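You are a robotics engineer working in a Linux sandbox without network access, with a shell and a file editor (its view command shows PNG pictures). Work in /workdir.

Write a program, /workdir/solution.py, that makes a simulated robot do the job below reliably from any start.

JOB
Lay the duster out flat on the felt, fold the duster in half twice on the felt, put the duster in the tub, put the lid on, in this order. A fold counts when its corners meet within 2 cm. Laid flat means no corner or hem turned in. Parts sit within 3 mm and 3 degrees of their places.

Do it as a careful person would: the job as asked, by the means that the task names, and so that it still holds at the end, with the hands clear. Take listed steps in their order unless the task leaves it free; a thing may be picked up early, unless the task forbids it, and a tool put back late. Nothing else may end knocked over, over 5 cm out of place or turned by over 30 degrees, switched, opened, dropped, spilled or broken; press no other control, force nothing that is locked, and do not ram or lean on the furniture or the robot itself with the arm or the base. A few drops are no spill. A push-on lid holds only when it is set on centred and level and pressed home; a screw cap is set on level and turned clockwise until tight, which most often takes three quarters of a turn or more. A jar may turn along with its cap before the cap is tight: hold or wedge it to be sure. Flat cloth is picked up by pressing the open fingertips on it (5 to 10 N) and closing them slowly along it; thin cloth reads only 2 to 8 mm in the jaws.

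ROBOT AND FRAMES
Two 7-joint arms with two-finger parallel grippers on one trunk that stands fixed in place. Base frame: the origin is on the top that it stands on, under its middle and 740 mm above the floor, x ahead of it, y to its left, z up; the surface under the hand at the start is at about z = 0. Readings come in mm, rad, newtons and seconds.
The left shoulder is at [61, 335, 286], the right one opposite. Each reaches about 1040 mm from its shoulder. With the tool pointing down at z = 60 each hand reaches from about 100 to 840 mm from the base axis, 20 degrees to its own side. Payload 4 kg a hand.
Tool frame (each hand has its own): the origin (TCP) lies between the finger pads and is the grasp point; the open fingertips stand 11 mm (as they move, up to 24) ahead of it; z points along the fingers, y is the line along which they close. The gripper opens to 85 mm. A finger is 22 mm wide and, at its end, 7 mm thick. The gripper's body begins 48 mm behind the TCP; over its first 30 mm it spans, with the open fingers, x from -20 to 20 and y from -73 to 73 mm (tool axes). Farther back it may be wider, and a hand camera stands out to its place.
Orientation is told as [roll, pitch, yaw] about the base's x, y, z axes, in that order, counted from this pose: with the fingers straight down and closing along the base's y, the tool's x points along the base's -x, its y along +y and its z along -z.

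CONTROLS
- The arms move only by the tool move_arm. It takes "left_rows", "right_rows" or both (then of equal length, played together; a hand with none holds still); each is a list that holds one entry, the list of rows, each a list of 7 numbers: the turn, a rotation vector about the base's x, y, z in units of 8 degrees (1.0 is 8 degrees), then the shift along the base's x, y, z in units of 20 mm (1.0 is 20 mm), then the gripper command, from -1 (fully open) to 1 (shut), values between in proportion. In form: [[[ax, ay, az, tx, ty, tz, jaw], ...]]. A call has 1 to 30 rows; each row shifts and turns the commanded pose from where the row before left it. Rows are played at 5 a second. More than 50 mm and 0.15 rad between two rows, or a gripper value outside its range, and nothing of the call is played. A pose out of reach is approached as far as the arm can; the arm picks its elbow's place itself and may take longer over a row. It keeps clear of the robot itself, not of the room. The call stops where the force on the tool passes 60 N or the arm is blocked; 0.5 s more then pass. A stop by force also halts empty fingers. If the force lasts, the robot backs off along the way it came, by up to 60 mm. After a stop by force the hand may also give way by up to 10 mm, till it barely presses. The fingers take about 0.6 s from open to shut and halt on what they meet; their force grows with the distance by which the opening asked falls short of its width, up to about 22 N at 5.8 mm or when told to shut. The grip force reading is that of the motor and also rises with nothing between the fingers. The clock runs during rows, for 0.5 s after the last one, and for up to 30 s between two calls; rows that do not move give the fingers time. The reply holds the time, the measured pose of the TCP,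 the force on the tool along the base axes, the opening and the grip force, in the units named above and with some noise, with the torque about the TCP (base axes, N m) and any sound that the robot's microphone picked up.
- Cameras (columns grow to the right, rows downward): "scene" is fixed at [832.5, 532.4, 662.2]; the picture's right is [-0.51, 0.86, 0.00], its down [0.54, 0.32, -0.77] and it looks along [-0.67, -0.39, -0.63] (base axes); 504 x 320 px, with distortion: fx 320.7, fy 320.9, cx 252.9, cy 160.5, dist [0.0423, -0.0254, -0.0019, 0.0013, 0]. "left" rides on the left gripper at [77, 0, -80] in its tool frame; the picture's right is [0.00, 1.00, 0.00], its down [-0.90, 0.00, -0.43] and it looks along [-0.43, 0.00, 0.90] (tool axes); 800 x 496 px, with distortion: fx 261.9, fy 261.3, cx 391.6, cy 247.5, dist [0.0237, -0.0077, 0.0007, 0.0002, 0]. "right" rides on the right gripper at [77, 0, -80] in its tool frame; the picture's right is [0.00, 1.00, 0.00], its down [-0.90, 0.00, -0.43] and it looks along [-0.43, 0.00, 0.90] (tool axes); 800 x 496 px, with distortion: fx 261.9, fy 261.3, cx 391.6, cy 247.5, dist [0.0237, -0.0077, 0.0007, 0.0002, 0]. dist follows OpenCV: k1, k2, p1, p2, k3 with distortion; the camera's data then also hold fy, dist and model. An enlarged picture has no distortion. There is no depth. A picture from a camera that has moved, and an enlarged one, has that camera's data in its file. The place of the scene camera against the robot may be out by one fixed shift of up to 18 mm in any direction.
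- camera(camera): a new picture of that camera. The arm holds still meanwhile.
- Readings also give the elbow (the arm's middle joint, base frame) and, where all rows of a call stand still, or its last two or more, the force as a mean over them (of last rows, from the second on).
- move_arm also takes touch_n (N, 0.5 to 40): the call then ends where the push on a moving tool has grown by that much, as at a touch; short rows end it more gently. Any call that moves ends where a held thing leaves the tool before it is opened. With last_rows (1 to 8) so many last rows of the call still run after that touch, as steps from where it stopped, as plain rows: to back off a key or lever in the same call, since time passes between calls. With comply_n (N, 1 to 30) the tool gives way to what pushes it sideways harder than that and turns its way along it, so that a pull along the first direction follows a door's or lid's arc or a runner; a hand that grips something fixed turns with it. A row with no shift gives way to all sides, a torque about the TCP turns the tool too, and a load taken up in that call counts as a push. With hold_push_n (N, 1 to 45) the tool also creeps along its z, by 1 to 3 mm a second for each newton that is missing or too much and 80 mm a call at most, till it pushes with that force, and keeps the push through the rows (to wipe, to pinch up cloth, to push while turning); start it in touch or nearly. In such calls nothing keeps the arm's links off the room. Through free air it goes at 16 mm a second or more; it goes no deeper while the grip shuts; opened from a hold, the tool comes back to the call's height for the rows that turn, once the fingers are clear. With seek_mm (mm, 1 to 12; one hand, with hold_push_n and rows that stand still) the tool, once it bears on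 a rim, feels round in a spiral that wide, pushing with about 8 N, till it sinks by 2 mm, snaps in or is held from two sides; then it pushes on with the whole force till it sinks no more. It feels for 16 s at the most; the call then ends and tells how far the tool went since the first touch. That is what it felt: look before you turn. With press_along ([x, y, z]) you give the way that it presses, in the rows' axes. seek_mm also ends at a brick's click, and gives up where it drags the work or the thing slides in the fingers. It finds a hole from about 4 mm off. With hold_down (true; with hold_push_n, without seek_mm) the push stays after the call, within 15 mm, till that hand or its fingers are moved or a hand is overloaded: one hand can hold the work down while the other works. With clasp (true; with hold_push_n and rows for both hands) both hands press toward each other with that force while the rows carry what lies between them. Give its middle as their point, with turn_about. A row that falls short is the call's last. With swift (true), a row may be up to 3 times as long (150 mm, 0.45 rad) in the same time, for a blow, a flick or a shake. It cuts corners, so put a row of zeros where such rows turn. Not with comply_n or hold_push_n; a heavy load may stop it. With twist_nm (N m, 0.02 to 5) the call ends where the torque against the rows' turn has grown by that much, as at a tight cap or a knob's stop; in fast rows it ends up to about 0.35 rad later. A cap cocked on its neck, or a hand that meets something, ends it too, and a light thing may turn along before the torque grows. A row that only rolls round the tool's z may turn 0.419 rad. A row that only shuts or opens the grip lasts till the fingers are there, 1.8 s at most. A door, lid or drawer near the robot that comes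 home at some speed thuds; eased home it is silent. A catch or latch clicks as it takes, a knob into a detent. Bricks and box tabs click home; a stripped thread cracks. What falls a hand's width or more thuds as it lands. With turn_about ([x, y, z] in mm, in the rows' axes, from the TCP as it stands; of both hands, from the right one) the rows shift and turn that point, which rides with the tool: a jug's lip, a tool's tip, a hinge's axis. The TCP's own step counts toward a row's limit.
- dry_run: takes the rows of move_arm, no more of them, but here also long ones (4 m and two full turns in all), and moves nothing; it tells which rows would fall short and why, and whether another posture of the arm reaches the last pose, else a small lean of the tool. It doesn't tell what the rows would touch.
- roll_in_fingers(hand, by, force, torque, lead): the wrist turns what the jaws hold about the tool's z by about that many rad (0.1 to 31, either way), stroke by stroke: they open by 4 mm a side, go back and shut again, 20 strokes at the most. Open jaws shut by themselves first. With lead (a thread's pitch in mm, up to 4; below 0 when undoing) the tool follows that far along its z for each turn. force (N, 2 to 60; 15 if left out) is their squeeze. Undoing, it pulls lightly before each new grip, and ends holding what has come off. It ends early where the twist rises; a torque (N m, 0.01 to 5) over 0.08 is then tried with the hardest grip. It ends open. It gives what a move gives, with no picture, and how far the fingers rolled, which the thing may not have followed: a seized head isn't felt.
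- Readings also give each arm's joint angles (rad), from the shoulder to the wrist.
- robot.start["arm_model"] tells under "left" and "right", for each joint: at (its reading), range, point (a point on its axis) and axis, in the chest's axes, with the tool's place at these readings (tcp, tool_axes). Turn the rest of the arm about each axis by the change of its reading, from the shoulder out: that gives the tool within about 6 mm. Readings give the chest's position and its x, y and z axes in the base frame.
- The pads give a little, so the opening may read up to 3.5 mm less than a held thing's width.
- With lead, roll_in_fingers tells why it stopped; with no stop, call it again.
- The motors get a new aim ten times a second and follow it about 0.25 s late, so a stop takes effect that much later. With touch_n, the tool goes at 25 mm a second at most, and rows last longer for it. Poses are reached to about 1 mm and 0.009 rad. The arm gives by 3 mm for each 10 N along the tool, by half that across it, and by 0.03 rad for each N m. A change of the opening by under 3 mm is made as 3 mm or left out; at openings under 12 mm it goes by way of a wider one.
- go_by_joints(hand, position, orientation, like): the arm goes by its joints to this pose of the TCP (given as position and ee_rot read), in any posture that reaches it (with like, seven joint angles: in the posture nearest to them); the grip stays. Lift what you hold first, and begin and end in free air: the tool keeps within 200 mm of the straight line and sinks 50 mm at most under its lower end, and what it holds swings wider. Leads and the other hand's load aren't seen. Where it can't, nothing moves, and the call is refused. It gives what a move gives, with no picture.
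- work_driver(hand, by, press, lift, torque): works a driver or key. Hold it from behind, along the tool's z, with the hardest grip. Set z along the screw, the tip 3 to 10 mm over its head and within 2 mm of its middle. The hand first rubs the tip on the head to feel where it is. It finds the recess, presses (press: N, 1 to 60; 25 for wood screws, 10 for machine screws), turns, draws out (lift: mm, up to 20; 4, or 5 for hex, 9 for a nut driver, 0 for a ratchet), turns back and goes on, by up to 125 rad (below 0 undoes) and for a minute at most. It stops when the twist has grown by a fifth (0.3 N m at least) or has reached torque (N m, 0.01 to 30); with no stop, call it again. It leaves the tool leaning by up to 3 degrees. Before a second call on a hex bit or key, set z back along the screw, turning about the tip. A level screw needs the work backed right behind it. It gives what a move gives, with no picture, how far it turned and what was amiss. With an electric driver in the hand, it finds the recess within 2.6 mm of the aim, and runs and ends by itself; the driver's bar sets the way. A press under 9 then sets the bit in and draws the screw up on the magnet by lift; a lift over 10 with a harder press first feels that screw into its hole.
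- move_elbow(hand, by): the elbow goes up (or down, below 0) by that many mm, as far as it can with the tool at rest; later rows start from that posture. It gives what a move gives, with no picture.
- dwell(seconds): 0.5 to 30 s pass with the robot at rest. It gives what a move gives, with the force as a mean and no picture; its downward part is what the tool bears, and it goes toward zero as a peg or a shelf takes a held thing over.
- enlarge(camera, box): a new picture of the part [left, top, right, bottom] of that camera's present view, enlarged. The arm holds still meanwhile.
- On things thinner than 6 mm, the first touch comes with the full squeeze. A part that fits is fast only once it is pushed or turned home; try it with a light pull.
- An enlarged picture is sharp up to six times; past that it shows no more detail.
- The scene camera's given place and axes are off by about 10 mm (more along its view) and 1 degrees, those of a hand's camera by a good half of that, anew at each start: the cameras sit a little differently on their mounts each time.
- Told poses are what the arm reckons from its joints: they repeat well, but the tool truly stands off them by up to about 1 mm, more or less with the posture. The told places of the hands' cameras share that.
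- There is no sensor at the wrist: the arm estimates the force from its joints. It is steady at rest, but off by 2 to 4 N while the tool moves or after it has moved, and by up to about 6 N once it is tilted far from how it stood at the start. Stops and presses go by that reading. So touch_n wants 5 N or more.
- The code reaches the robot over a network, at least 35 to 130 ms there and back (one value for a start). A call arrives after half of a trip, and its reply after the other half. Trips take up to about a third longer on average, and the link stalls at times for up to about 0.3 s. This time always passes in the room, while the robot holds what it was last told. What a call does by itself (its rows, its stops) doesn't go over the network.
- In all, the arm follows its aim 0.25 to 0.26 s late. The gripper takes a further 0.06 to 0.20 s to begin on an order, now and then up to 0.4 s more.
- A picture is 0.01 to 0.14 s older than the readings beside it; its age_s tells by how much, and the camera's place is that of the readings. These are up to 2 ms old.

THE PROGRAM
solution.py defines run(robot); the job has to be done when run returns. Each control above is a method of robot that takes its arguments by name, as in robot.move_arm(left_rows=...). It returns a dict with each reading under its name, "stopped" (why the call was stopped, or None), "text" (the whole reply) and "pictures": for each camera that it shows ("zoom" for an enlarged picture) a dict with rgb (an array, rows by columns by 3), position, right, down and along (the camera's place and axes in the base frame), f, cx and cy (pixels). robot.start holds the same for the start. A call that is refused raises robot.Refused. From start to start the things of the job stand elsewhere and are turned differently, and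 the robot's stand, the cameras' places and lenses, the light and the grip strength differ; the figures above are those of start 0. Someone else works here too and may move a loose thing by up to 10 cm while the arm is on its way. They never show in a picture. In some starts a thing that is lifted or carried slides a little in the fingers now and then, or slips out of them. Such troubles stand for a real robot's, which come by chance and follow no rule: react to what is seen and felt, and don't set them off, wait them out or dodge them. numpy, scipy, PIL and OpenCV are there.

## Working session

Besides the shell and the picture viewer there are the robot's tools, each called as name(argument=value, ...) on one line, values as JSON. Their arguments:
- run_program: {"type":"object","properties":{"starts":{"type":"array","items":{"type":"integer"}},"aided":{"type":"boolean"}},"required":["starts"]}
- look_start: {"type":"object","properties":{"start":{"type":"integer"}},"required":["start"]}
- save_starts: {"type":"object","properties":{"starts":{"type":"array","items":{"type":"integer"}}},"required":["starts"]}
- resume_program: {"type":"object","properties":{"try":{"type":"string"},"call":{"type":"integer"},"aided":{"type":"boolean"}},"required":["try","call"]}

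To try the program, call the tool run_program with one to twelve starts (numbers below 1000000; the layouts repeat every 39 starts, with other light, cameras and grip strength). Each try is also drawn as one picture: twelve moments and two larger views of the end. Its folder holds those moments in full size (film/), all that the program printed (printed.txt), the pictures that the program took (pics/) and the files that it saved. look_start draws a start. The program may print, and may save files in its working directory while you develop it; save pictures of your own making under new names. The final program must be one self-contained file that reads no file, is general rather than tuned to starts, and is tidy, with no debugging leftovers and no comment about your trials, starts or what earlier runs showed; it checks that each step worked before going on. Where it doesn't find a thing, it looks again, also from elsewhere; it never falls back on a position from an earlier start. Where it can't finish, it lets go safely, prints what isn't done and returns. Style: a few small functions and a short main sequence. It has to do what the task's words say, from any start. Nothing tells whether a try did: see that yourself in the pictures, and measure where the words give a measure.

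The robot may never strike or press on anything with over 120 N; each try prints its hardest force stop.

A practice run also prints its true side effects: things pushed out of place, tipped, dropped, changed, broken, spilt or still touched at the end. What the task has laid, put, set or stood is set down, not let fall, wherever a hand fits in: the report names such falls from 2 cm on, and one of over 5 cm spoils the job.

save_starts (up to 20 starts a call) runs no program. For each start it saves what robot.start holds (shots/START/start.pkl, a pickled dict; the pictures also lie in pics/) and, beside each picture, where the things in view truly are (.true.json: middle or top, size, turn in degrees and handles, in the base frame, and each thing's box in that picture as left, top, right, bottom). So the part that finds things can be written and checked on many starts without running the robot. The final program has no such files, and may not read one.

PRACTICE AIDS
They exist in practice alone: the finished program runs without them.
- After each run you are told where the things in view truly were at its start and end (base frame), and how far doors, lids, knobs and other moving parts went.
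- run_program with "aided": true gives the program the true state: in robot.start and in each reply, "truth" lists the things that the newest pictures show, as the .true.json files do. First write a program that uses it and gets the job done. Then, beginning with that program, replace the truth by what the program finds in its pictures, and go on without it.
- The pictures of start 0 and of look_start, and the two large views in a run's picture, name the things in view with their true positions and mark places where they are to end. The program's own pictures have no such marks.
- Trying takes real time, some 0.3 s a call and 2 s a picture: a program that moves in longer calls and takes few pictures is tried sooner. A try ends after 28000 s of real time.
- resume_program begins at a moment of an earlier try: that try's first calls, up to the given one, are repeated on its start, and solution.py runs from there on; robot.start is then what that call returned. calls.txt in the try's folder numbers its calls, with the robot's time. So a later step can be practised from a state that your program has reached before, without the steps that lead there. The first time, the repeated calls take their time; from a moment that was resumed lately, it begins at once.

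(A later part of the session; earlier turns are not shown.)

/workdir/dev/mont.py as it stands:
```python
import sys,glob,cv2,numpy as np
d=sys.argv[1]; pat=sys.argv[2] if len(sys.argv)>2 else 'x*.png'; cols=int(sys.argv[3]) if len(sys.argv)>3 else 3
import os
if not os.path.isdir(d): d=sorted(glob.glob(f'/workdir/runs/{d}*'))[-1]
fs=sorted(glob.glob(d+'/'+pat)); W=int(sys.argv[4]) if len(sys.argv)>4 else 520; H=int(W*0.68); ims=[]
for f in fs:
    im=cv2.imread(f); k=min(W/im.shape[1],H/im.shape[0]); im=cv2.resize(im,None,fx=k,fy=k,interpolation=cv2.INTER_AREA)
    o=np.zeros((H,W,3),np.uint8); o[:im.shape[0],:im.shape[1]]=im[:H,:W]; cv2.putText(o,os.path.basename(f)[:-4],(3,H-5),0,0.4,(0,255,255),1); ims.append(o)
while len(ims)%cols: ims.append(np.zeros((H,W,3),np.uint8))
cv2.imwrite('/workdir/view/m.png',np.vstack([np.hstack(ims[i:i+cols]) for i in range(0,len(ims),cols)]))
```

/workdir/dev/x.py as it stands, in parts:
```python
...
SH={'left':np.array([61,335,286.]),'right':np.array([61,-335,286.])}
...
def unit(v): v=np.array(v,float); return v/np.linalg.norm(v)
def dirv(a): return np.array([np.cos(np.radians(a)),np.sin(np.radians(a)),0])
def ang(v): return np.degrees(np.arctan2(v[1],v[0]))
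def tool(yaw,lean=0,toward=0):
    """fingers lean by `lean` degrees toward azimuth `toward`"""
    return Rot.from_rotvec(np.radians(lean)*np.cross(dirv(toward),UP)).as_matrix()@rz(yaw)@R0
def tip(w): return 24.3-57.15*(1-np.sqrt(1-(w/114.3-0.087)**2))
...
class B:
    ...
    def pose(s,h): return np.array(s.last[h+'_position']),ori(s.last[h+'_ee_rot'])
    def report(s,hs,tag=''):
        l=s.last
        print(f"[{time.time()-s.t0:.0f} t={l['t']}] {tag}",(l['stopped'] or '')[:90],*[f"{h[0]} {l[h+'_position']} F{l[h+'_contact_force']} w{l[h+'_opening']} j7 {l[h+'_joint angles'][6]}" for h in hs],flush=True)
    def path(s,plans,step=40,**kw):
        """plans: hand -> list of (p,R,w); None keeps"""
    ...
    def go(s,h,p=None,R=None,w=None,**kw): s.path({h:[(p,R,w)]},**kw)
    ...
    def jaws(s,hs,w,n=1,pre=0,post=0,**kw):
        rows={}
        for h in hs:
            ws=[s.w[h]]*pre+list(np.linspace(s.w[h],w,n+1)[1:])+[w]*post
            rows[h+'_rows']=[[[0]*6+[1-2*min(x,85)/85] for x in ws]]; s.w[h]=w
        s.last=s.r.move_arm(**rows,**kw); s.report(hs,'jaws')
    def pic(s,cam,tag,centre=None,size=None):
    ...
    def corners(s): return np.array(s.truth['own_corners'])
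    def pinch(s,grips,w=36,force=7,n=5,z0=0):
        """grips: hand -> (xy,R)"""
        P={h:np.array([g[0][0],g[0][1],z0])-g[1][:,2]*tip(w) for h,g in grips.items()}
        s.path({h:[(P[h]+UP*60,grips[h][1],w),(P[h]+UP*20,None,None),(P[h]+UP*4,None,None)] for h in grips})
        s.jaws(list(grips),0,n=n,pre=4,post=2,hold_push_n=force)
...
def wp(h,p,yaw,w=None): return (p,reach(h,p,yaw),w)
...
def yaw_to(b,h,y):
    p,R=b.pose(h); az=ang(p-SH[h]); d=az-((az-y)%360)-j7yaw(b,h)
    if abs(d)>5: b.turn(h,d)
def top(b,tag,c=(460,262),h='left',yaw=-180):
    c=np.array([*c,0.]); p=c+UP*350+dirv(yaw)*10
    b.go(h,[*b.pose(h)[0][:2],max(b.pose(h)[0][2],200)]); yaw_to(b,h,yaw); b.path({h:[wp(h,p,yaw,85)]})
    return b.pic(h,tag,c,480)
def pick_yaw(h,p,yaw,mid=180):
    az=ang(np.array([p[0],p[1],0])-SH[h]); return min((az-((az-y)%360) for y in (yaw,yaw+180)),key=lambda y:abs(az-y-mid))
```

View /workdir/view/a.png

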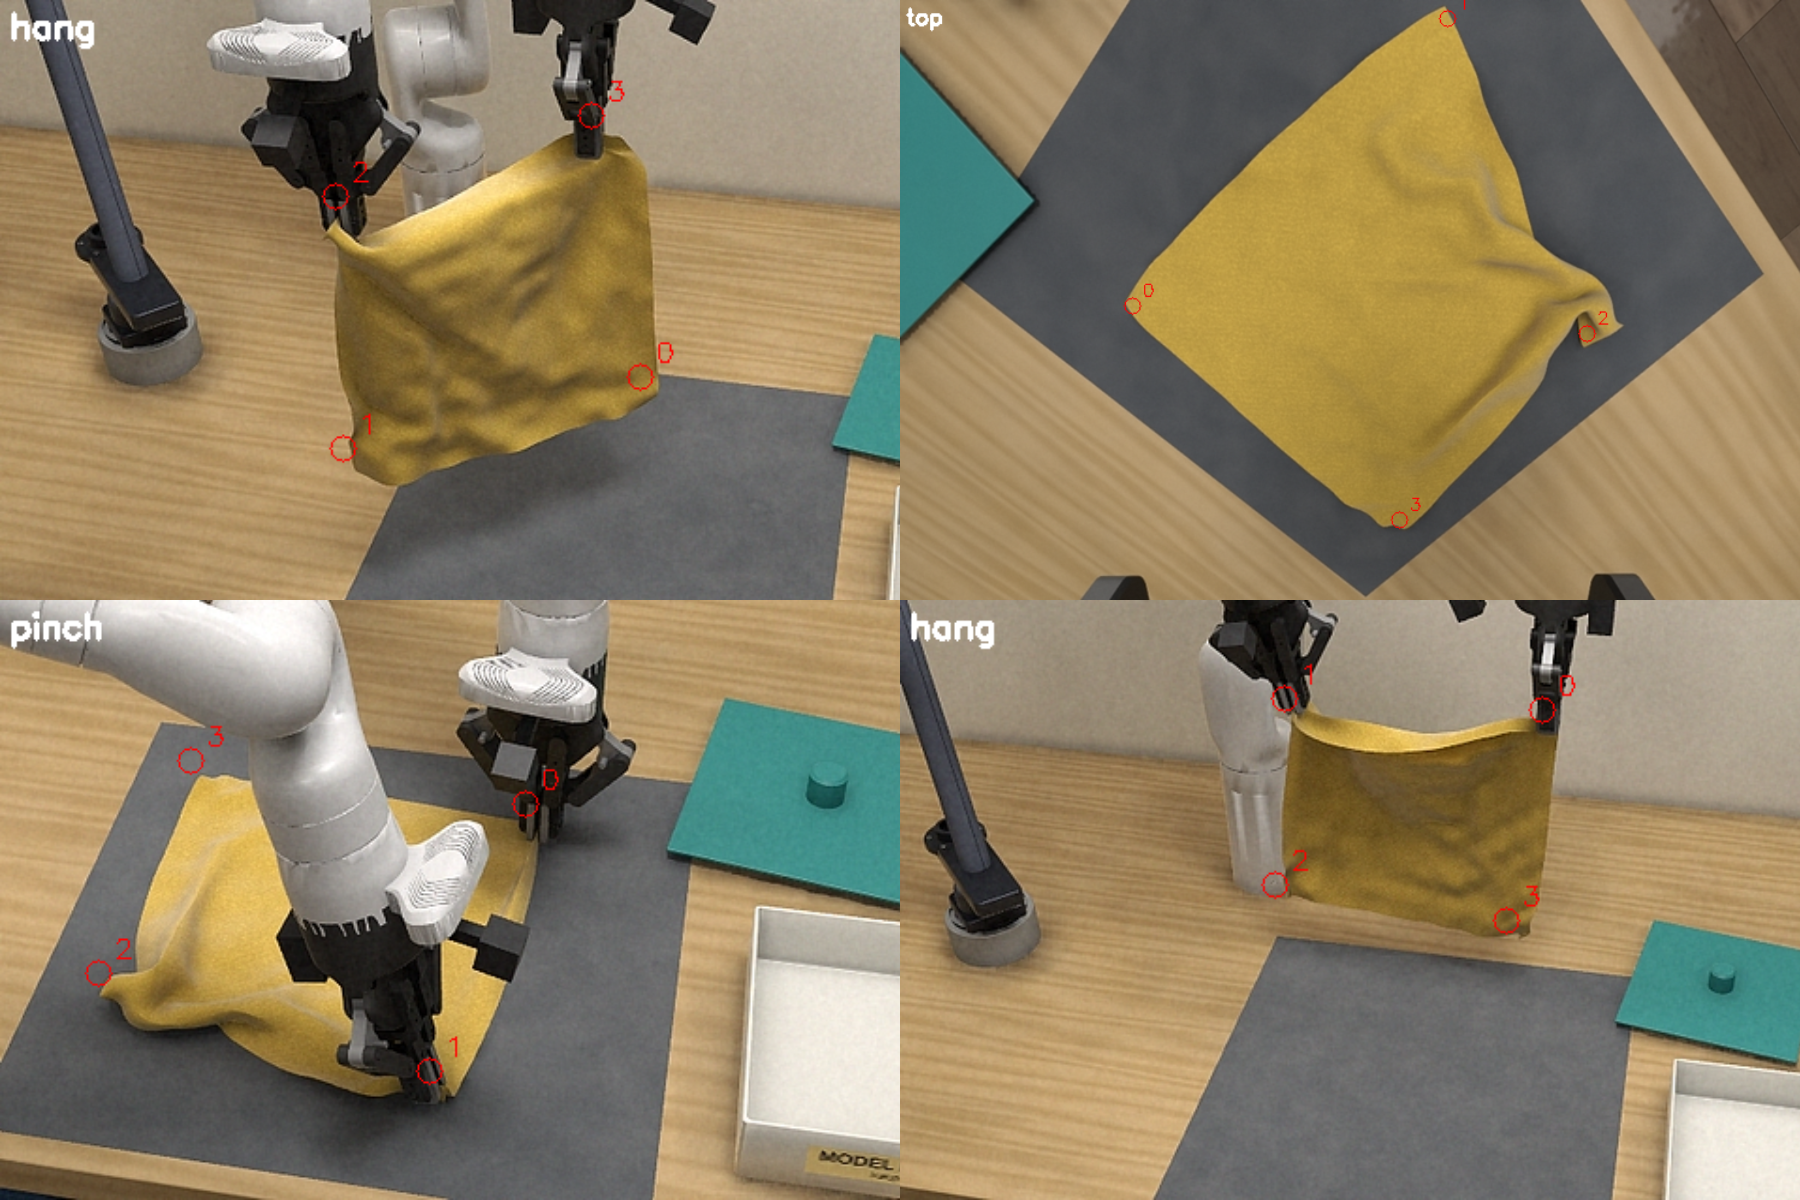

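```bash
cd /workdir; cat >> dev/x.py <<'E'
def square_err(C,side=300):
    C=np.array(C)[:,:2]; z=C[:,0]+1j*C[:,1]; c=z.mean(); best=None
    for sg in (1,-1):
        q=side/2**.5*(1j**(sg*np.arange(4))); r=((z-c)*q.conj()).sum(); r/=abs(r); e=abs(z-c-q*r)
        if best is None or e.sum()<best.sum(): best=e
    return best
def unpinch(b,hs,w,force=5,n=2):
    b.jaws(hs,w,n=n,pre=4,post=1,hold_push_n=force)
E
cat > solution.py <<'E'
import sys; sys.path.insert(0,'/workdir/dev')
from x import *
def run(robot):
    b=B(robot)
    b.pic('scene','s'); C=b.corners(); c=C.mean(0)
    D=[unit((p-c)*[1,1,0]) for p in C]
    yl=pick_yaw('left',C[0],ang(D[0])+90); yr=pick_yaw('right',C[1],ang(D[1])+90)
    b.go('left',[*C[0][:2],200]); yaw_to(b,'left',yl); yaw_to(b,'right',yr); b.go('right',[*C[1][:2],200])
    pl=C[0]-D[0]*28; pr=C[1]-D[1]*28
    b.pinch({'left':(pl,tool(yl)),'right':(pr,tool(yr))},w=30,n=1)
    b.pic('scene','p0',C[0]+[25,-25,0],160); b.pic('scene','p1',C[1]+[25,-25,0],160)
    P={h:b.pose(h)[0] for h in SH}
    b.path({h:[(P[h]+UP*60,None,None)] for h in SH})
    b.pic('scene','l0',C[0]+[25,-25,40],160); b.pic('scene','l1',C[1]+[25,-25,40],160)
    b.path({h:[(P[h]+UP*20,None,None),(P[h]+UP*3+d*5,None,None)] for h,d in (('left',D[0]),('right',D[1]))})
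    unpinch(b,['left','right'],34)
    b.pic('scene','u0',C[0]+[25,-25,0],160); b.pic('scene','u1',C[1]+[25,-25,0],160)
    b.path({h:[(P[h]+UP*20,None,None),(P[h]+UP*150,None,None)] for h in SH})
    b.pic('scene','e0',C[0]+[25,-25,0],160); b.pic('scene','e1',C[1]+[25,-25,0],160)
    # tucked corner
    C=b.corners(); yl=pick_yaw('left',C[3],ang(D[3])+90)
    b.go('left',[*C[3][:2],150],tool(yl))
    pl=C[3]-D[3]*28
    b.pinch({'left':(pl,tool(yl))},w=30,n=1)
    P=b.pose('left')[0]
    b.go('left',P+UP*50)
    b.pic('scene','l3',C[3]+[25,-25,30],160)
    b.path({'left':[(P+UP*12+D[3]*10,None,None),(P+UP*5-D[3]*10,None,None),(P+UP*3-D[3]*25,None,None)]},step=10)
    b.pic('scene','m3',C[3]+[25,-25,0],160)
    b.path({'left':[(P+UP*12-D[3]*25,None,None),(P+UP*12+D[3]*3,None,None),(P+UP*3+D[3]*3,None,None)]},step=15)
    unpinch(b,['left'],34)
    b.path({'left':[(P+UP*20,None,None),(P+UP*150,None,None)]})
    b.pic('scene','e3',C[3]+[25,-25,0],160)
    b.go('right',[330,-100,250])
    top(b,'top',c=(470,250)); print(square_err(b.corners()))
E
```

```text
(no output)
```

resume_program(try="010_start2", call=102, aided=true)

```text
start 2: the program ran to its end; ended at 225 s after 36 calls; force stops 0; side effects: none; picture: runs/012_start2/film.png
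truly, at the start (base frame, mm): duster middle [199.0, 77.0, 17.0], its own corners [[311.0, 62.0, 5.0], [261.0, -10.0, 6.0], [125.0, 131.0, 1.0], [252.0, 153.0, 4.0]], 29% lying open; felt top [474.0, 276.0, 0.0], turned 45.0 degrees; duster tub top [768.0, 477.0, 4.0], turned 46.0 degrees; tub middle [768.0, 477.0, 25.0], turned 46.0 degrees; tub lid middle [545.0, 630.0, 17.0], turned -54.0 degrees
truly, at the end (base frame, mm): duster middle [460.0, 242.0, 2.0], its own corners [[665.0, 236.0, 1.0], [455.0, 60.0, 1.0], [256.0, 247.0, 1.0], [466.0, 416.0, 1.0]], 95% lying open; felt top [474.0, 276.0, 0.0], turned 45.0 degrees; duster tub top [768.0, 477.0, 4.0], turned 46.0 degrees; tub middle [768.0, 477.0, 25.0], turned 46.0 degrees; tub lid middle [545.0, 630.0, 17.0], turned -54.0 degrees
ners [[659.0, 224.0, 1.0], [450.0, 78.0, 38.0], [256.0, 231.0, 1.0], [463.0, 416.0, 1.0]] open 0.92 top 71.0 sides [257.6 249.8 277.6 274.4]
[40 t=196.3]   l [626.9, 248.1, 28.4] F[0.2, -0.2, 2.6] w0.4 j7 1.377 r [459.2, 78.5, 29.1] F[-0.8, 0.0, 1.1] w2.4 j7 -1.182
[46 t=198.9] jaws  l [627.9, 248.0, 24.7] F[1.0, -0.6, 4.5] w34.1 j7 1.377 r [459.2, 78.4, 24.5] F[-1.0, 1.5, 4.6] w34.3 j7 -1.185
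u0 corners [[656.0, 227.0, 1.0], [456.0, 60.0, 0.0], [256.0, 231.0, 1.0], [463.0, 416.0, 1.0]] open 0.92 top 17.0 sides [260.6 263.1 277.6 270.1]
u1 corners [[656.0, 227.0, 1.0], [456.0, 60.0, 0.0], [256.0, 231.0, 1.0], [463.0, 416.0, 1.0]] open 0.92 top 17.0 sides [260.6 263.1 277.6 270.1]
[52 t=201.2]   l [621.2, 248.9, 173.8] F[0.3, 0.6, 0.6] w34.1 j7 1.377 r [459.0, 83.1, 174.4] F[0.2, -0.1, 1.6] w34.3 j7 -1.1
e0 corners [[661.0, 224.0, 1.0], [454.0, 53.0, 1.0], [256.0, 231.0, 1.0], [463.0, 416.0, 1.0]] open 0.95 top 15.0 sides [268.5 266.2 277.6 275.8]
e1 corners [[661.0, 224.0, 1.0], [454.0, 53.0, 1.0], [256.0, 231.0, 1.0], [463.0, 416.0, 1.0]] open 0.95 top 15.0 sides [268.5 266.2 277.6 275.8]
[57 t=204.4]   l [462.9, 415.9, 148.5] F[2.3, -1.8, 1.4] w34.1 j7 0.426
[59 t=205.9]   l [462.6, 387.4, 28.0] F[0.3, 0.9, 2.1] w29.9 j7 0.442
[67 t=209.0] jaws  l [463.1, 388.0, 25.5] F[-0.4, 0.7, 6.7] w2.0 j7 0.436
[69 t=210.0]   l [462.7, 388.2, 73.5] F[1.7, 0.1, 0.7] w2.0 j7 0.4
l3 corners [[665.0, 236.0, 1.0], [455.0, 60.0, 1.0], [256.0, 247.0, 1.0], [464.0, 401.0, 28.0]] open 0.93 top 59.0 sides [274.  273.1 260.2 261.4]
[76 t=212.7]   l [462.3, 363.3, 28.5] F[1.0, 0.2, 2.5] w2.0 j7 0.379
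m3 corners [[665.0, 236.0, 1.0], [455.0, 60.0, 1.0], [256.0, 247.0, 1.0], [463.0, 389.0, 1.0]] open 0.91 top 21.0 sides [274.  273.1 251.  253.4]
[82 t=214.3]   l [463.2, 390.5, 28.5] F[1.6, -0.3, 1.7] w2.0 j7 0.433
[87 t=216.7] jaws  l [463.6, 390.7, 24.5] F[0.3, 0.0, 4.6] w34.1 j7 0.436
[90 t=218.4]   l [461.4, 387.2, 175.7] F[1.3, -0.2, 0.3] w33.7 j7 0.305
e3 corners [[665.0, 236.0, 1.0], [455.0, 60.0, 1.0], [256.0, 247.0, 1.0], [466.0, 416.0, 1.0]] open 0.95 top 13.0 sides [274.  273.1 269.6 268.3]
[93 t=221.2]   r [330.5, -100.3, 251.4] F[1.0, 0.7, 1.2] w34.3 j7 -0.911
[94 t=222.2]   l [462.8, 387.5, 200.8] F[1.3, 0.0, -2.0] w33.7 j7 0.29
[96 t=224.2]   l [459.2, 250.0, 350.1] F[0.7, -0.5, 1.2] w85.1 j7 -0.129
top corners [[665.0, 236.0, 1.0], [455.0, 60.0, 1.0], [256.0, 247.0, 1.0], [466.0, 416.0, 1.0]] open 0.95 top 13.0 sides [274.  273.1 269.6 268.3]
[ 7.9 32.3  7.6 35.8]
```

```bash
cd /workdir; rm runs/012*/x01*; python3 dev/mont.py 012 'x*.png' 4 480; tail -3 runs/012*/calls.txt; head -12 runs/012*/printed.txt | cut -c1-260
```

```text
136 224.2 s move_arm
137 224.4 s camera
138 224.6 s enlarge
s corners [[649.0, 249.0, 1.0], [458.0, 55.0, 1.0], [250.0, 246.0, 1.0], [456.0, 433.0, 1.0]] open 0.96 top 14.0 sides [272.2 282.4 278.2 266.7]
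[2 t=177.8]   l [648.7, 248.9, 200.2] F[0.6, 0.2, 1.3] w85.1 j7 0.356
[4 t=179.8]   l [649.2, 248.9, 200.3] F[1.2, -0.8, 1.3] w85.1 j7 1.414
[5 t=181.1]   r [331.0, -99.2, 250.3] F[0.2, 0.9, 0.8] w40.5 j7 -0.925
[7 t=183.7]   r [457.8, 53.9, 199.7] F[-0.5, 0.3, 1.0] w40.5 j7 -1.075
[9 t=185.7]   l [620.7, 248.6, 28.1] F[0.2, 0.0, 0.8] w30.8 j7 1.384 r [457.4, 83.2, 27.7] F[0.7, 1.1, 1.5] w30.4 j7 -1.192
[26 t=192.5] jaws  l [622.4, 248.2, 25.7] F[-0.8, -0.5, 7.1] w0.9 j7 1.379 r [458.9, 83.4, 25.4] F[0.8, 0.6, 6.0] w3.3 j7 -1.19
p0 corners [[648.0, 246.0, 1.0], [451.0, 64.0, 1.0], [257.0, 244.0, 1.0], [462.0, 429.0, 1.0]] open 0.94 top 22.0 sides [268.2 264.6 276.1 260.9]
p1 corners [[648.0, 246.0, 1.0], [451.0, 64.0, 1.0], [257.0, 244.0, 1.0], [462.0, 429.0, 1.0]] open 0.94 top 22.0 sides [268.2 264.6 276.1 260.9]
[35 t=194.9]   l [621.4, 248.6, 82.2] F[0.3, -1.5, -1.3] w0.4 j7 1.381 r [457.1, 83.9, 79.7] F[0.3, -0.5, 1.7] w2.4 j7 -1.152
l0 corners [[659.0, 224.0, 1.0], [450.0, 78.0, 38.0], [256.0, 231.0, 1.0], [463.0, 416.0, 1.0]] open 0.92 top 71.0 sides [257.6 249.8 277.6 274.4]
l1 corners [[659.0, 224.0, 1.0], [450.0, 78.0, 38.0], [256.0, 231.0, 1.0], [463.0, 416.0, 1.0]] open 0.92 top 71.0 sides [257.6 249.8 277.6 274.4]
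```

View /workdir/view/m.png

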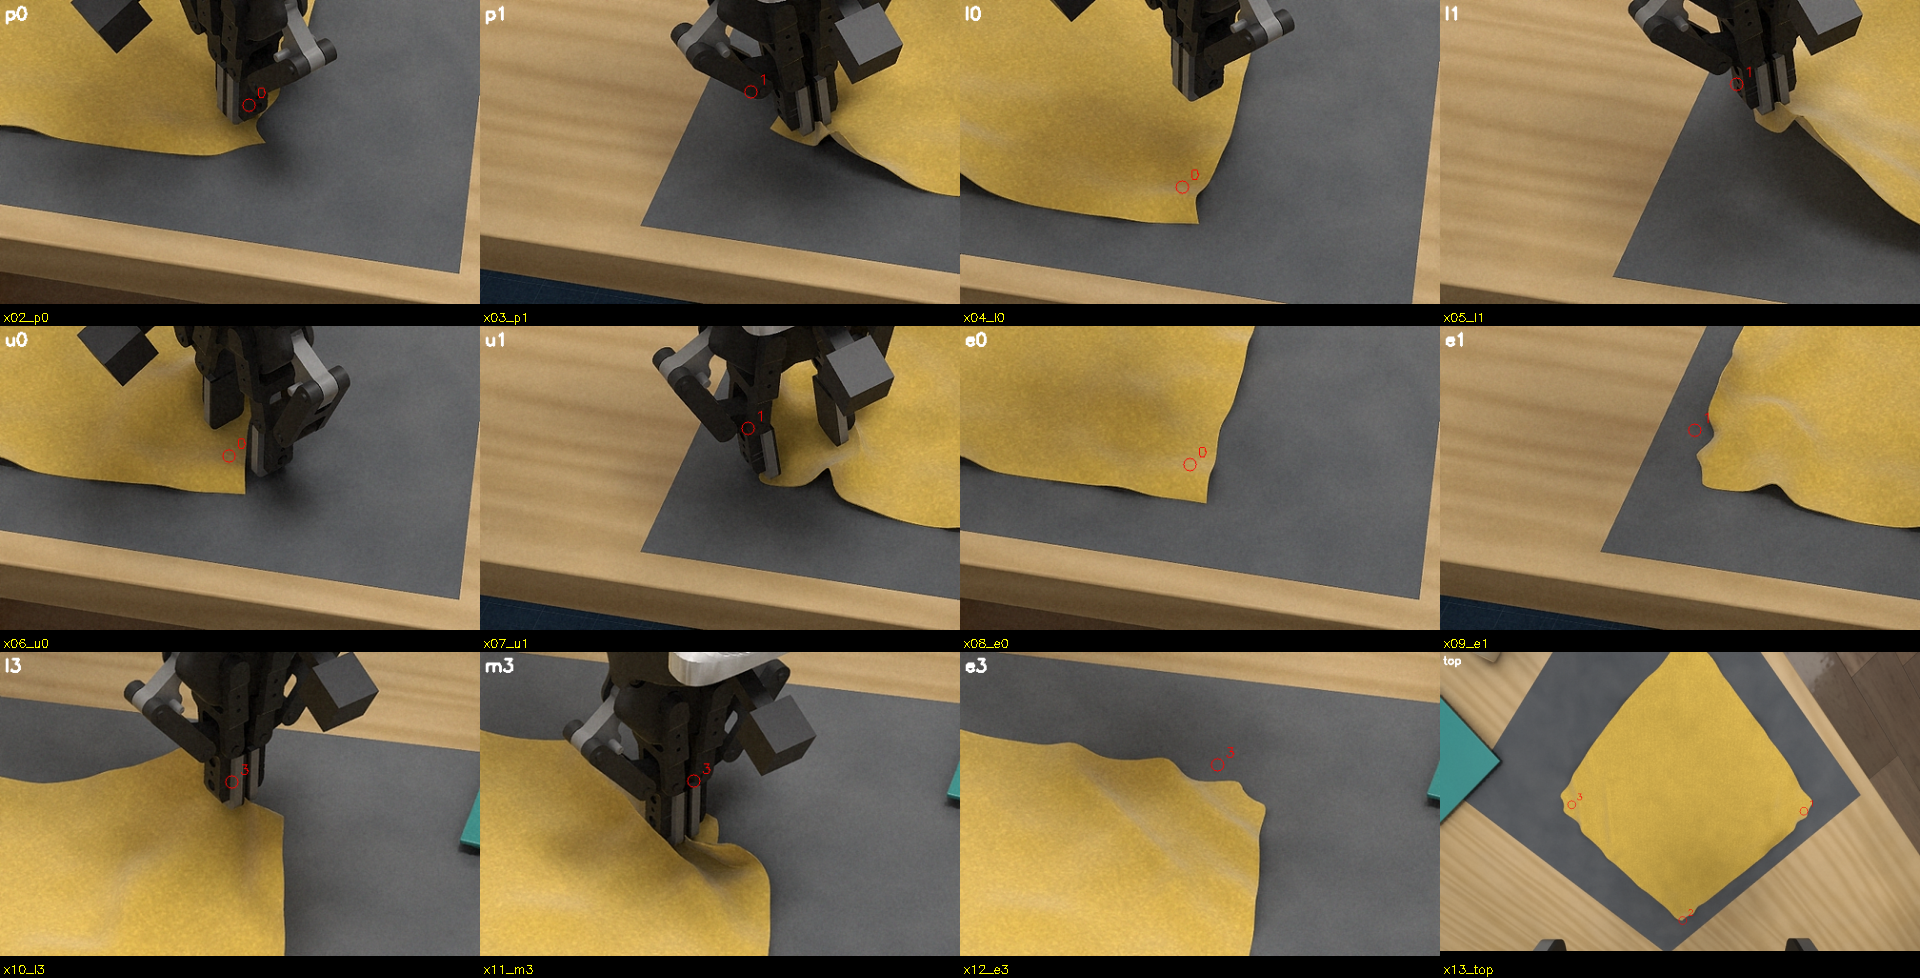

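```bash
cd /workdir; cat > solution.py <<'E'
import sys; sys.path.insert(0,'/workdir/dev')
from x import *
def run(robot):
    b=B(robot)
    b.pic('scene','s'); C=b.corners(); c=C.mean(0)
    e=unit((C[0]-C[1])*[1,1,0]); d=np.cross(UP,e); print(ang(e),ang(d))   # d: inward
    dl=unit(d-e)
    pl=C[0]+dl*10; pr=C[1]+e*11+d*8
    yl=pick_yaw('left',pl,ang(dl)+90); yr=pick_yaw('right',pr,ang(d)+90); print(yl,yr)
    b.go('left',[*pl[:2],200]); yaw_to(b,'left',yl)
    yaw_to(b,'right',yr); b.go('right',[*pr[:2],150])
    b.pinch({'left':(pl,tool(yl)),'right':(pr,tool(yr))},w=44,n=1)
    b.pic('scene','pinch',[560,130,30],400)
    W=np.linalg.norm(pl-pr); m=(pl+pr)/2
    u=dirv(45); v=dirv(135); c=np.array([455,257,0.])
    def both(p,a,W=W): return wp('left',p+u*W/2,yl+a),wp('right',p-u*W/2,yr)
    def play(L,**kw): b.path({'left':[l for l,r in L],'right':[r for l,r in L]},**kw)
    play([both(m+UP*80+d*10,0,W-8),both(m+UP*250+d*60,20,W-12),both(m+UP*350+d*60,45,W-12),both(c-v*150+UP*350,45,W-12)])
    play([both(c-v*150+UP*350,45,W+30)],step=4,touch_n=5)
    W=np.linalg.norm(b.pose('left')[0]-b.pose('right')[0]); print(W); W-=6
    b.pic('scene','hang',c-v*150+UP*200,500)
    play([both(c-v*160+UP*310,45,W),both(c-v*135+UP*260,45,W),both(c-v*20+UP*140,70,W),both(c+v*95+UP*55,90,W),both(c+v*130+UP*28,90,W)])
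    b.pic('scene','lay',c+UP*20,450)
    b.jaws(['left','right'],16,post=1)
    b.pic('scene','open',c+UP*20,450); C=b.corners()
    P={h:b.pose(h)[0] for h in SH}; O={'left':unit(u+v),'right':v}
    b.path({h:[(P[h]+O[h]*32,None,None)] for h in SH},step=12)
    b.pic('scene','swept',c+UP*20,450)
    b.jaws(['left','right'],16,pre=3,hold_push_n=5)
    b.path({h:[(b.pose(h)[0]+UP*150,None,None)] for h in SH})
    b.pic('scene','end',c+UP*20,450); C=b.corners()
    for i in (0,1,2,3): b.pic('scene','c%d'%i,C[i]+[25,-25,0],160)
    b.go('right',[330,-100,250])
    top(b,'top',c=(470,250)); print(square_err(b.corners()))
E
```

```text
(no output)
```

resume_program(try="010_start2", call=102, aided=true)

```text
start 2: the program ran to its end; ended at 213 s after 30 calls; force stops 0; side effects: none; picture: runs/013_start2/film.png
truly, at the start (base frame, mm): duster middle [199.0, 77.0, 17.0], its own corners [[311.0, 62.0, 5.0], [261.0, -10.0, 6.0], [125.0, 131.0, 1.0], [252.0, 153.0, 4.0]], 29% lying open; felt top [474.0, 276.0, 0.0], turned 45.0 degrees; duster tub top [768.0, 477.0, 4.0], turned 46.0 degrees; tub middle [768.0, 477.0, 25.0], turned 46.0 degrees; tub lid middle [545.0, 630.0, 17.0], turned -54.0 degrees
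truly, at the end (base frame, mm): duster middle [442.0, 300.0, 4.0], its own corners [[446.0, 491.0, 2.0], [289.0, 313.0, 34.0], [419.0, 98.0, 9.0], [591.0, 300.0, 1.0]], 79% lying open; felt top [474.0, 276.0, 0.0], turned 45.0 degrees; duster tub top [768.0, 477.0, 4.0], turned 46.0 degrees; tub middle [768.0, 477.0, 25.0], turned 46.0 degrees; tub lid middle [545.0, 630.0, 17.0], turned -54.0 degrees
3, 238.8, 346.3] F[-0.6, -3.1, 0.2] w1.5 j7 0.674 r [471.1, 60.7, 346.7] F[2.5, 2.0, 0.1] w1.5 j7 -0.297
251.94247359268343
hang corners [[654.0, 235.0, 332.0], [475.0, 65.0, 347.0], [434.0, 64.0, 71.0], [636.0, 249.0, 70.0]] open 0.16 top 347.0 sides [247.3 279.  273.9 263. ]
[52 t=197.2]   l [450.0, 436.3, 32.2] F[-1.3, -4.6, 8.7] w2.4 j7 0.499 r [276.9, 262.5, 29.7] F[2.2, 4.1, 2.6] w1.5 j7 -0.874
lay corners [[455.0, 437.0, 18.0], [281.0, 267.0, 30.0], [427.0, 71.0, 9.0], [595.0, 289.0, 1.0]] open 0.75 top 30.0 sides [243.6 245.3 275.3 204.4]
[61 t=200.0] jaws  l [447.8, 436.3, 34.5] F[-0.1, -0.6, 0.7] w15.6 j7 0.499 r [278.8, 264.4, 29.2] F[-1.1, -0.4, 1.6] w15.6 j7 -0.878
open corners [[454.0, 443.0, 20.0], [289.0, 271.0, 33.0], [426.0, 73.0, 9.0], [595.0, 289.0, 1.0]] open 0.76 top 33.0 sides [238.7 242.  274.4 209.7]
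[66 t=201.5]   l [450.3, 469.7, 28.7] F[0.4, -1.3, 0.2] w15.6 j7 0.564 r [252.7, 283.4, 29.1] F[0.2, -0.5, 0.3] w15.6 j7 -0.878
swept corners [[455.0, 477.0, 13.0], [289.0, 303.0, 34.0], [421.0, 92.0, 9.0], [592.0, 298.0, 1.0]] open 0.78 top 34.0 sides [241.4 250.1 267.8 225.7]
[72 t=203.2] jaws  l [450.3, 470.2, 25.7] F[0.1, 0.1, 5.1] w16.1 j7 0.557 r [252.4, 283.6, 24.6] F[-0.7, -2.7, 4.7] w15.6 j7 -0.881
[76 t=205.4]   l [449.9, 469.7, 174.6] F[0.4, -0.8, 0.4] w15.6 j7 0.457 r [253.2, 283.2, 171.0] F[0.1, 0.8, 2.2] w15.6 j7 -0.794
end corners [[446.0, 491.0, 2.0], [289.0, 313.0, 34.0], [419.0, 98.0, 9.0], [591.0, 300.0, 1.0]] open 0.79 top 34.0 sides [239.5 252.5 265.4 239.8]
c0 corners [[446.0, 491.0, 2.0], [289.0, 313.0, 34.0], [419.0, 98.0, 9.0], [591.0, 300.0, 1.0]] open 0.79 top 34.0 sides [239.5 252.5 265.4 239.8]
c1 corners [[446.0, 491.0, 2.0], [289.0, 313.0, 34.0], [419.0, 98.0, 9.0], [591.0, 300.0, 1.0]] open 0.79 top 34.0 sides [239.5 252.5 265.4 239.8]
c2 corners [[446.0, 491.0, 2.0], [289.0, 313.0, 34.0], [419.0, 98.0, 9.0], [591.0, 300.0, 1.0]] open 0.79 top 34.0 sides [239.5 252.5 265.4 239.8]
c3 corners [[446.0, 491.0, 2.0], [289.0, 313.0, 34.0], [419.0, 98.0, 9.0], [591.0, 300.0, 1.0]] open 0.79 top 34.0 sides [239.5 252.5 265.4 239.8]
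[82 t=209.1]   r [329.9, -99.6, 250.2] F[0.0, 0.5, 1.5] w15.6 j7 -0.422
[83 t=209.9]   l [450.0, 469.4, 200.6] F[0.8, -0.3, 0.6] w15.6 j7 0.442
[85 t=212.7]   l [460.2, 251.2, 349.5] F[0.7, -0.5, 1.8] w85.1 j7 -0.157
top corners [[446.0, 491.0, 2.0], [289.0, 313.0, 34.0], [419.0, 98.0, 9.0], [591.0, 300.0, 1.0]] open 0.79 top 34.0 sides [239.5 252.5 265.4 239.8]
[21.4 64.5 10.6 58.2]
```

```bash
cd /workdir; python3 dev/mont.py 013 'x*.png' 4 480; tail -3 runs/013*/calls.txt; head -18 runs/013*/printed.txt | cut -c1-260
```

```text
130 212.7 s move_arm
131 212.8 s camera
132 213.1 s enlarge
s corners [[649.0, 249.0, 1.0], [458.0, 55.0, 1.0], [250.0, 246.0, 1.0], [456.0, 433.0, 1.0]] open 0.96 top 14.0 sides [272.2 282.4 278.2 266.7]
45.44645158377159 135.4464515837716
-269.5535484162284 -134.5535484162284
[3 t=177.9]   l [639.7, 248.7, 200.5] F[0.9, 0.3, 0.4] w85.1 j7 0.375
[5 t=179.8]   l [639.3, 248.8, 200.9] F[0.1, -0.1, 0.5] w85.1 j7 1.419
[7 t=182.4]   r [330.3, -99.8, 249.6] F[-1.0, 0.5, 0.8] w40.5 j7 -0.445
[9 t=184.4]   r [460.0, 68.3, 149.6] F[-0.2, 0.0, 0.4] w40.5 j7 -0.492
[11 t=186.1]   l [638.6, 248.8, 25.3] F[0.8, -0.5, 1.1] w44.9 j7 1.403 r [459.7, 68.6, 25.9] F[-1.5, -0.7, 0.5] w44.4 j7 -0.59
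[18 t=188.6] jaws  l [639.7, 247.8, 25.4] F[-1.3, -0.7, 5.9] w1.5 j7 1.398 r [461.5, 70.6, 25.8] F[2.8, 2.8, 6.2] w1.5 j7 -0.59
pinch corners [[640.0, 241.0, 11.0], [466.0, 74.0, 26.0], [274.0, 210.0, 1.0], [464.0, 414.0, 1.0]] open 0.89 top 26.0 sides [241.6 236.6 278.8 247. ]
[33 t=192.2]   l [645.9, 237.3, 345.8] F[0.2, -0.5, 1.6] w1.5 j7 0.661 r [474.1, 62.5, 345.3] F[-1.1, 0.1, -0.2] w1.5 j7 -0.286
[37 t=193.6]  stopped in row 4 (right hand): the force on the tool changed by as much as was asked; the  l [649.3, 238.8, 346.3] F[-0.6, -3.1, 0.2] w1.5 j7 0.674 r [471.1, 60.7, 346.7] F[2.5, 2.0, 0.1] w1.5 j7 -0.297
251.94247359268343
hang corners [[654.0, 235.0, 332.0], [475.0, 65.0, 347.0], [434.0, 64.0, 71.0], [636.0, 249.0, 70.0]] open 0.16 top 347.0 sides [247.3 279.  273.9 263. ]
[52 t=197.2]   l [450.0, 436.3, 32.2] F[-1.3, -4.6, 8.7] w2.4 j7 0.499 r [276.9, 262.5, 29.7] F[2.2, 4.1, 2.6] w1.5 j7 -0.874
lay corners [[455.0, 437.0, 18.0], [281.0, 267.0, 30.0], [427.0, 71.0, 9.0], [595.0, 289.0, 1.0]] open 0.75 top 30.0 sides [243.6 245.3 275.3 204.4]
[61 t=200.0] jaws  l [447.8, 436.3, 34.5] F[-0.1, -0.6, 0.7] w15.6 j7 0.499 r [278.8, 264.4, 29.2] F[-1.1, -0.4, 1.6] w15.6 j7 -0.878
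open corners [[454.0, 443.0, 20.0], [289.0, 271.0, 33.0], [426.0, 73.0, 9.0], [595.0, 289.0, 1.0]] open 0.76 top 33.0 sides [238.7 242.  274.4 209.7]
```

View /workdir/view/m.png

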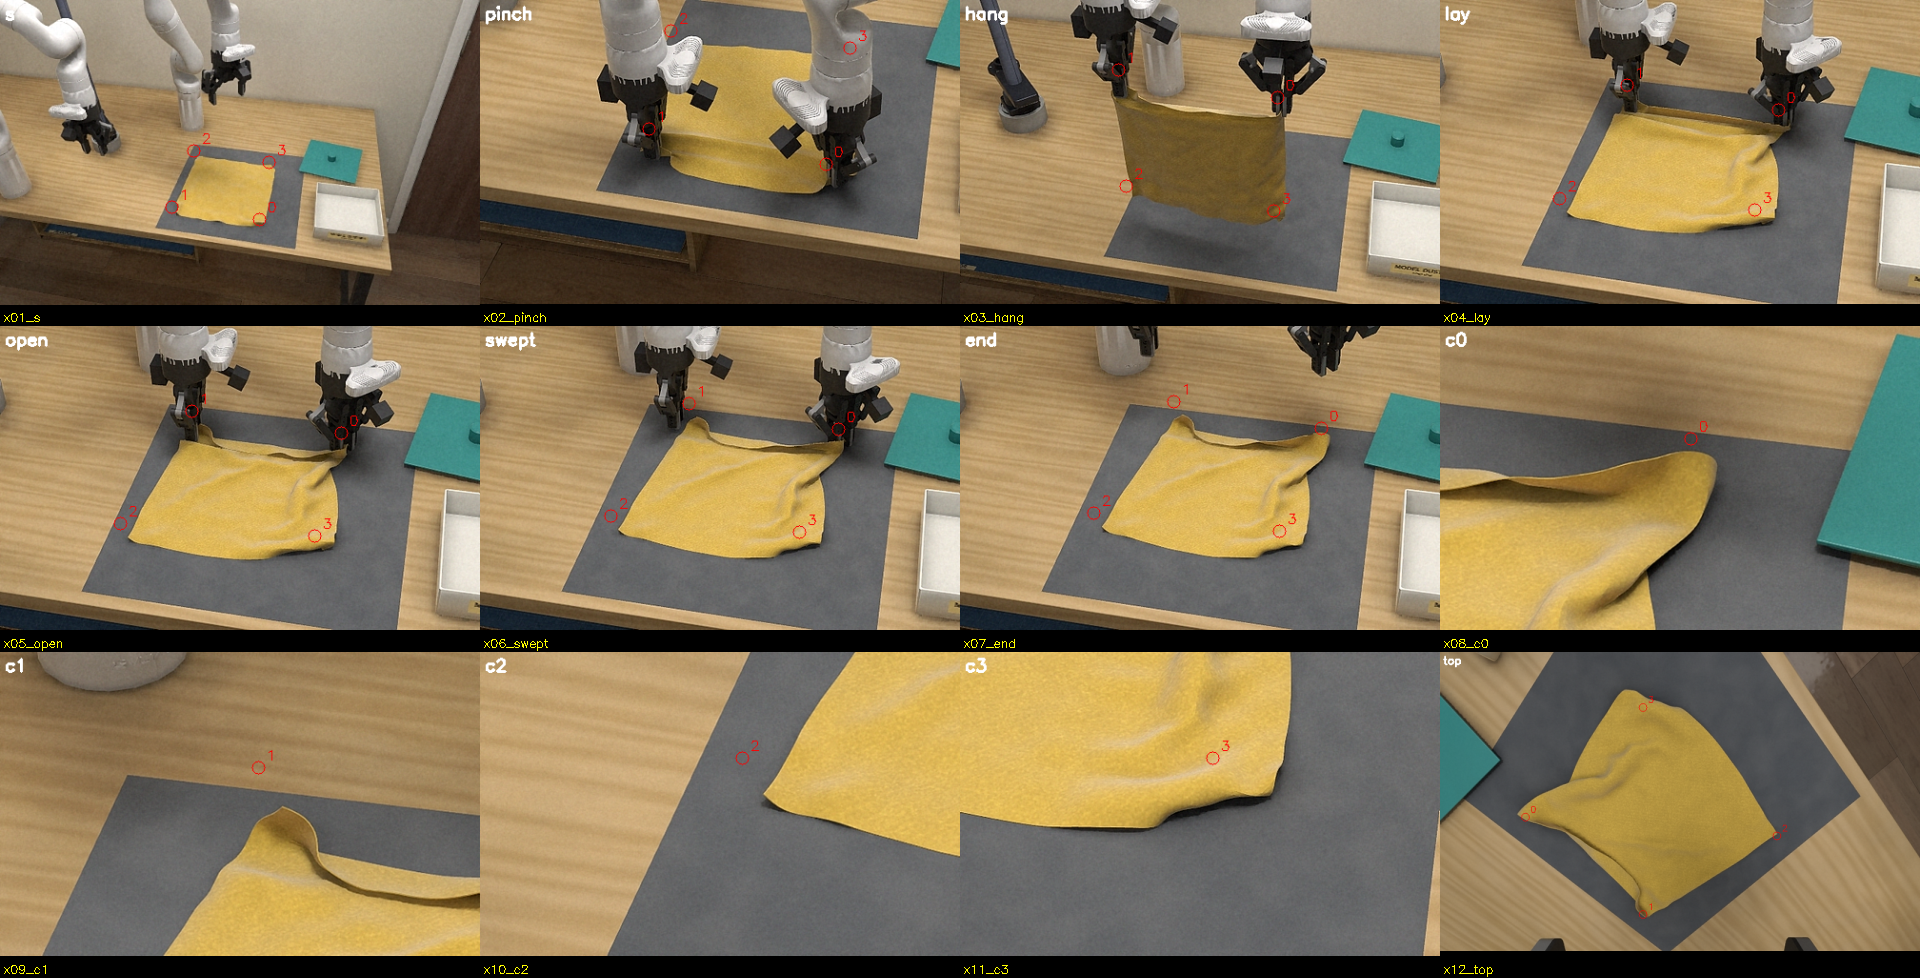

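```bash
cd /workdir; cat >> dev/x.py <<'E'
def slow(b,hs,w,force=6,pre=3,post=3,dw=4.5):
    rows={}
    n=int(max(1,max(abs(b.w[h]-w) for h in hs)//dw))
    for h in hs:
        ws=[b.w[h]]*pre+list(np.linspace(b.w[h],w,n+1)[1:])+[w]*post
        rows[h+'_rows']=[[[0,0,0,0.006*(-1)**i,0,0,1-2*min(x,85)/85] for i,x in enumerate(ws)]]; b.w[h]=w
    b.last=b.r.move_arm(**rows,**({'hold_push_n':force} if force else {})); b.report(hs,'slow')
def pinch2(b,grips,w=40,force=6):
    P={h:np.array([g[0][0],g[0][1],0])-g[1][:,2]*tip(w) for h,g in grips.items()}
    b.path({h:[(P[h]+UP*60,grips[h][1],w),(P[h]+UP*20,None,None),(P[h]+UP*3,None,None)] for h in grips})
    slow(b,list(grips),0,force)
def sc(b,tag,P,size=130): b.pic('scene',tag,np.array(P)+[22,-28,0],size)
E
cat > solution.py <<'E'
import sys; sys.path.insert(0,'/workdir/dev')
from x import *
def iron(b,h,C,D,pull=14,w=36):
    y=pick_yaw(h,C,ang(D)+90); R=tool(y); C=C*[1,1,0]
    at=lambda s,z:(C+D*(s+w/2+3.5)+UP*(z+tip(w)),R,w)
    b.go(h,[*b.pose(h)[0][:2],160]); yaw_to(b,h,y); b.go(h,C+UP*160)
    b.path({h:[at(-4,50),at(-4,16),at(-7,9),at(-12,4),at(-15,1.5)]})
    sc(b,'down',C)
    n=3
    b.last=b.r.move_arm(**{h+'_rows':[[[0]*6+[1-2*w/85]]*3+[[0,0,0,*(D*pull/20/n),1-2*w/85]]*n]},hold_push_n=5); b.report([h])
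    b.go(h,b.pose(h)[0]+UP*130)
    sc(b,'ironed',C)
def run(robot):
    b=B(robot)
    b.pic('scene','s'); C=b.corners(); c=C.mean(0)
    D=[unit((p-c)*[1,1,0]) for p in C]
    yl=pick_yaw('left',C[3],ang(D[3])+90)
    yaw_to(b,'left',yl); b.go('left',[*C[3][:2],150],tool(yl))
    pinch2(b,{'left':(C[3]+D[3]*10,tool(yl))},w=40)
    sc(b,'p3',C[3])
    P=b.pose('left')[0]
    b.go('left',P+UP*25); sc(b,'l3',C[3]+UP*20)
    b.go('left',P+UP*2,step=12)
    slow(b,['left'],36,5); sc(b,'u3',C[3])
    b.go('left',P+UP*130); sc(b,'e3',C[3])
    C=b.corners(); iron(b,'left',C[3],D[3],20)
    C=b.corners(); iron(b,'right',C[1],D[1],20)
    C=b.corners(); iron(b,'left',C[0],D[0],20)
    C=b.corners(); iron(b,'right',C[2],D[2],20)
    b.go('right',[330,-100,250])
    top(b,'top',c=(490,250)); print(square_err(b.corners()))
E
```

```text
(no output)
```

resume_program(try="010_start2", call=102, aided=true)

```text
start 2: the program ran to its end; ended at 240 s after 50 calls; force stops 0; side effects: none; picture: runs/014_start2/film.png
truly, at the start (base frame, mm): duster middle [199.0, 77.0, 17.0], its own corners [[311.0, 62.0, 5.0], [261.0, -10.0, 6.0], [125.0, 131.0, 1.0], [252.0, 153.0, 4.0]], 29% lying open; felt top [474.0, 276.0, 0.0], turned 45.0 degrees; duster tub top [768.0, 477.0, 4.0], turned 46.0 degrees; tub middle [768.0, 477.0, 25.0], turned 46.0 degrees; tub lid middle [545.0, 630.0, 17.0], turned -54.0 degrees
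truly, at the end (base frame, mm): duster middle [471.0, 257.0, 2.0], its own corners [[676.0, 251.0, 1.0], [460.0, 58.0, 1.0], [266.0, 260.0, 1.0], [474.0, 451.0, 1.0]], 98% lying open; felt top [474.0, 276.0, 0.0], turned 45.0 degrees; duster tub top [768.0, 477.0, 4.0], turned 46.0 degrees; tub middle [768.0, 477.0, 25.0], turned 46.0 degrees; tub lid middle [545.0, 630.0, 17.0], turned -54.0 degrees
4.8]   r [452.1, 70.5, 158.9] F[-0.2, 0.3, 1.7] w40.5 j7 -1.148
[44 t=206.8]   r [452.6, 63.0, 24.5] F[0.3, -0.8, 1.0] w36.3 j7 -1.236
down corners [[660.0, 260.0, 1.0], [448.0, 71.0, 1.0], [251.0, 268.0, 1.0], [460.0, 463.0, 1.0]] open 0.98 top 15.0 sides [284.  278.6 285.8 285. ]
[48 t=208.8]   r [452.8, 45.0, 24.1] F[-1.1, 0.9, 4.7] w36.7 j7 -1.227
[50 t=210.4]   r [452.8, 43.4, 152.1] F[-0.6, 0.2, 1.3] w36.3 j7 -1.136
ironed corners [[659.0, 252.0, 1.0], [449.0, 56.0, 1.0], [252.0, 261.0, 1.0], [461.0, 452.0, 1.0]] open 0.98 top 12.0 sides [287.3 284.3 283.1 281.4]
[51 t=211.5]   l [459.2, 473.6, 160.8] F[1.6, 0.3, -0.3] w36.3 j7 1.047
[52 t=213.3]   l [459.6, 474.5, 160.7] F[-0.2, -0.2, -1.0] w36.3 j7 1.866
[54 t=215.5]   l [658.4, 250.7, 159.8] F[-0.5, 0.7, 1.5] w36.3 j7 1.381
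[55 t=217.6]   l [665.7, 253.1, 24.6] F[1.6, 0.1, 1.2] w36.3 j7 1.386
down corners [[659.0, 250.0, 1.0], [449.0, 56.0, 1.0], [252.0, 261.0, 1.0], [461.0, 452.0, 1.0]] open 0.98 top 12.0 sides [285.9 284.3 283.1 282.9]
[60 t=219.6]   l [685.3, 253.1, 24.3] F[-2.7, -1.0, 4.4] w36.7 j7 1.393
[61 t=221.1]   l [684.9, 253.7, 152.5] F[1.0, -0.2, 1.4] w36.3 j7 1.396
ironed corners [[676.0, 251.0, 1.0], [460.0, 58.0, 1.0], [266.0, 260.0, 1.0], [474.0, 451.0, 1.0]] open 0.98 top 13.0 sides [289.7 280.1 282.4 284.3]
[63 t=222.1]   r [452.4, 43.0, 159.9] F[-0.1, 1.4, 0.9] w36.3 j7 -1.129
[64 t=224.1]   r [453.2, 43.1, 160.5] F[-0.6, 0.1, 0.6] w36.3 j7 0.072
[66 t=226.6]   r [275.0, 249.1, 159.0] F[-0.4, -0.9, 0.3] w36.3 j7 -0.197
[67 t=227.5]   r [275.0, 248.8, 157.0] F[0.0, -0.9, -0.4] w36.3 j7 -0.197
down corners [[676.0, 251.0, 1.0], [460.0, 58.0, 1.0], [266.0, 260.0, 1.0], [474.0, 451.0, 1.0]] open 0.98 top 13.0 sides [289.7 280.1 282.4 284.3]
[69 t=229.5]   r [257.2, 248.2, 147.3] F[0.1, -0.4, -0.1] w36.3 j7 -0.253
[71 t=230.6]   r [257.3, 249.2, 178.2] F[-1.0, 0.1, 0.4] w36.3 j7 -0.223
ironed corners [[676.0, 251.0, 1.0], [460.0, 58.0, 1.0], [266.0, 260.0, 1.0], [474.0, 451.0, 1.0]] open 0.98 top 13.0 sides [289.7 280.1 282.4 284.3]
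[74 t=234.2]   r [330.0, -99.1, 249.5] F[-0.4, 0.1, 0.6] w36.3 j7 -0.169
[75 t=235.2]   l [685.3, 253.7, 200.4] F[0.7, 0.4, 0.0] w36.3 j7 1.398
[76 t=237.1]   l [685.6, 253.4, 200.3] F[0.3, -1.8, -0.3] w36.3 j7 0.286
[78 t=239.2]   l [479.6, 250.0, 350.3] F[1.8, -0.5, 0.2] w85.1 j7 0.337
top corners [[676.0, 251.0, 1.0], [460.0, 58.0, 1.0], [266.0, 260.0, 1.0], [474.0, 451.0, 1.0]] open 0.98 top 13.0 sides [289.7 280.1 282.4 284.3]
[ 5.5 15.3  9.1 16.1]
```

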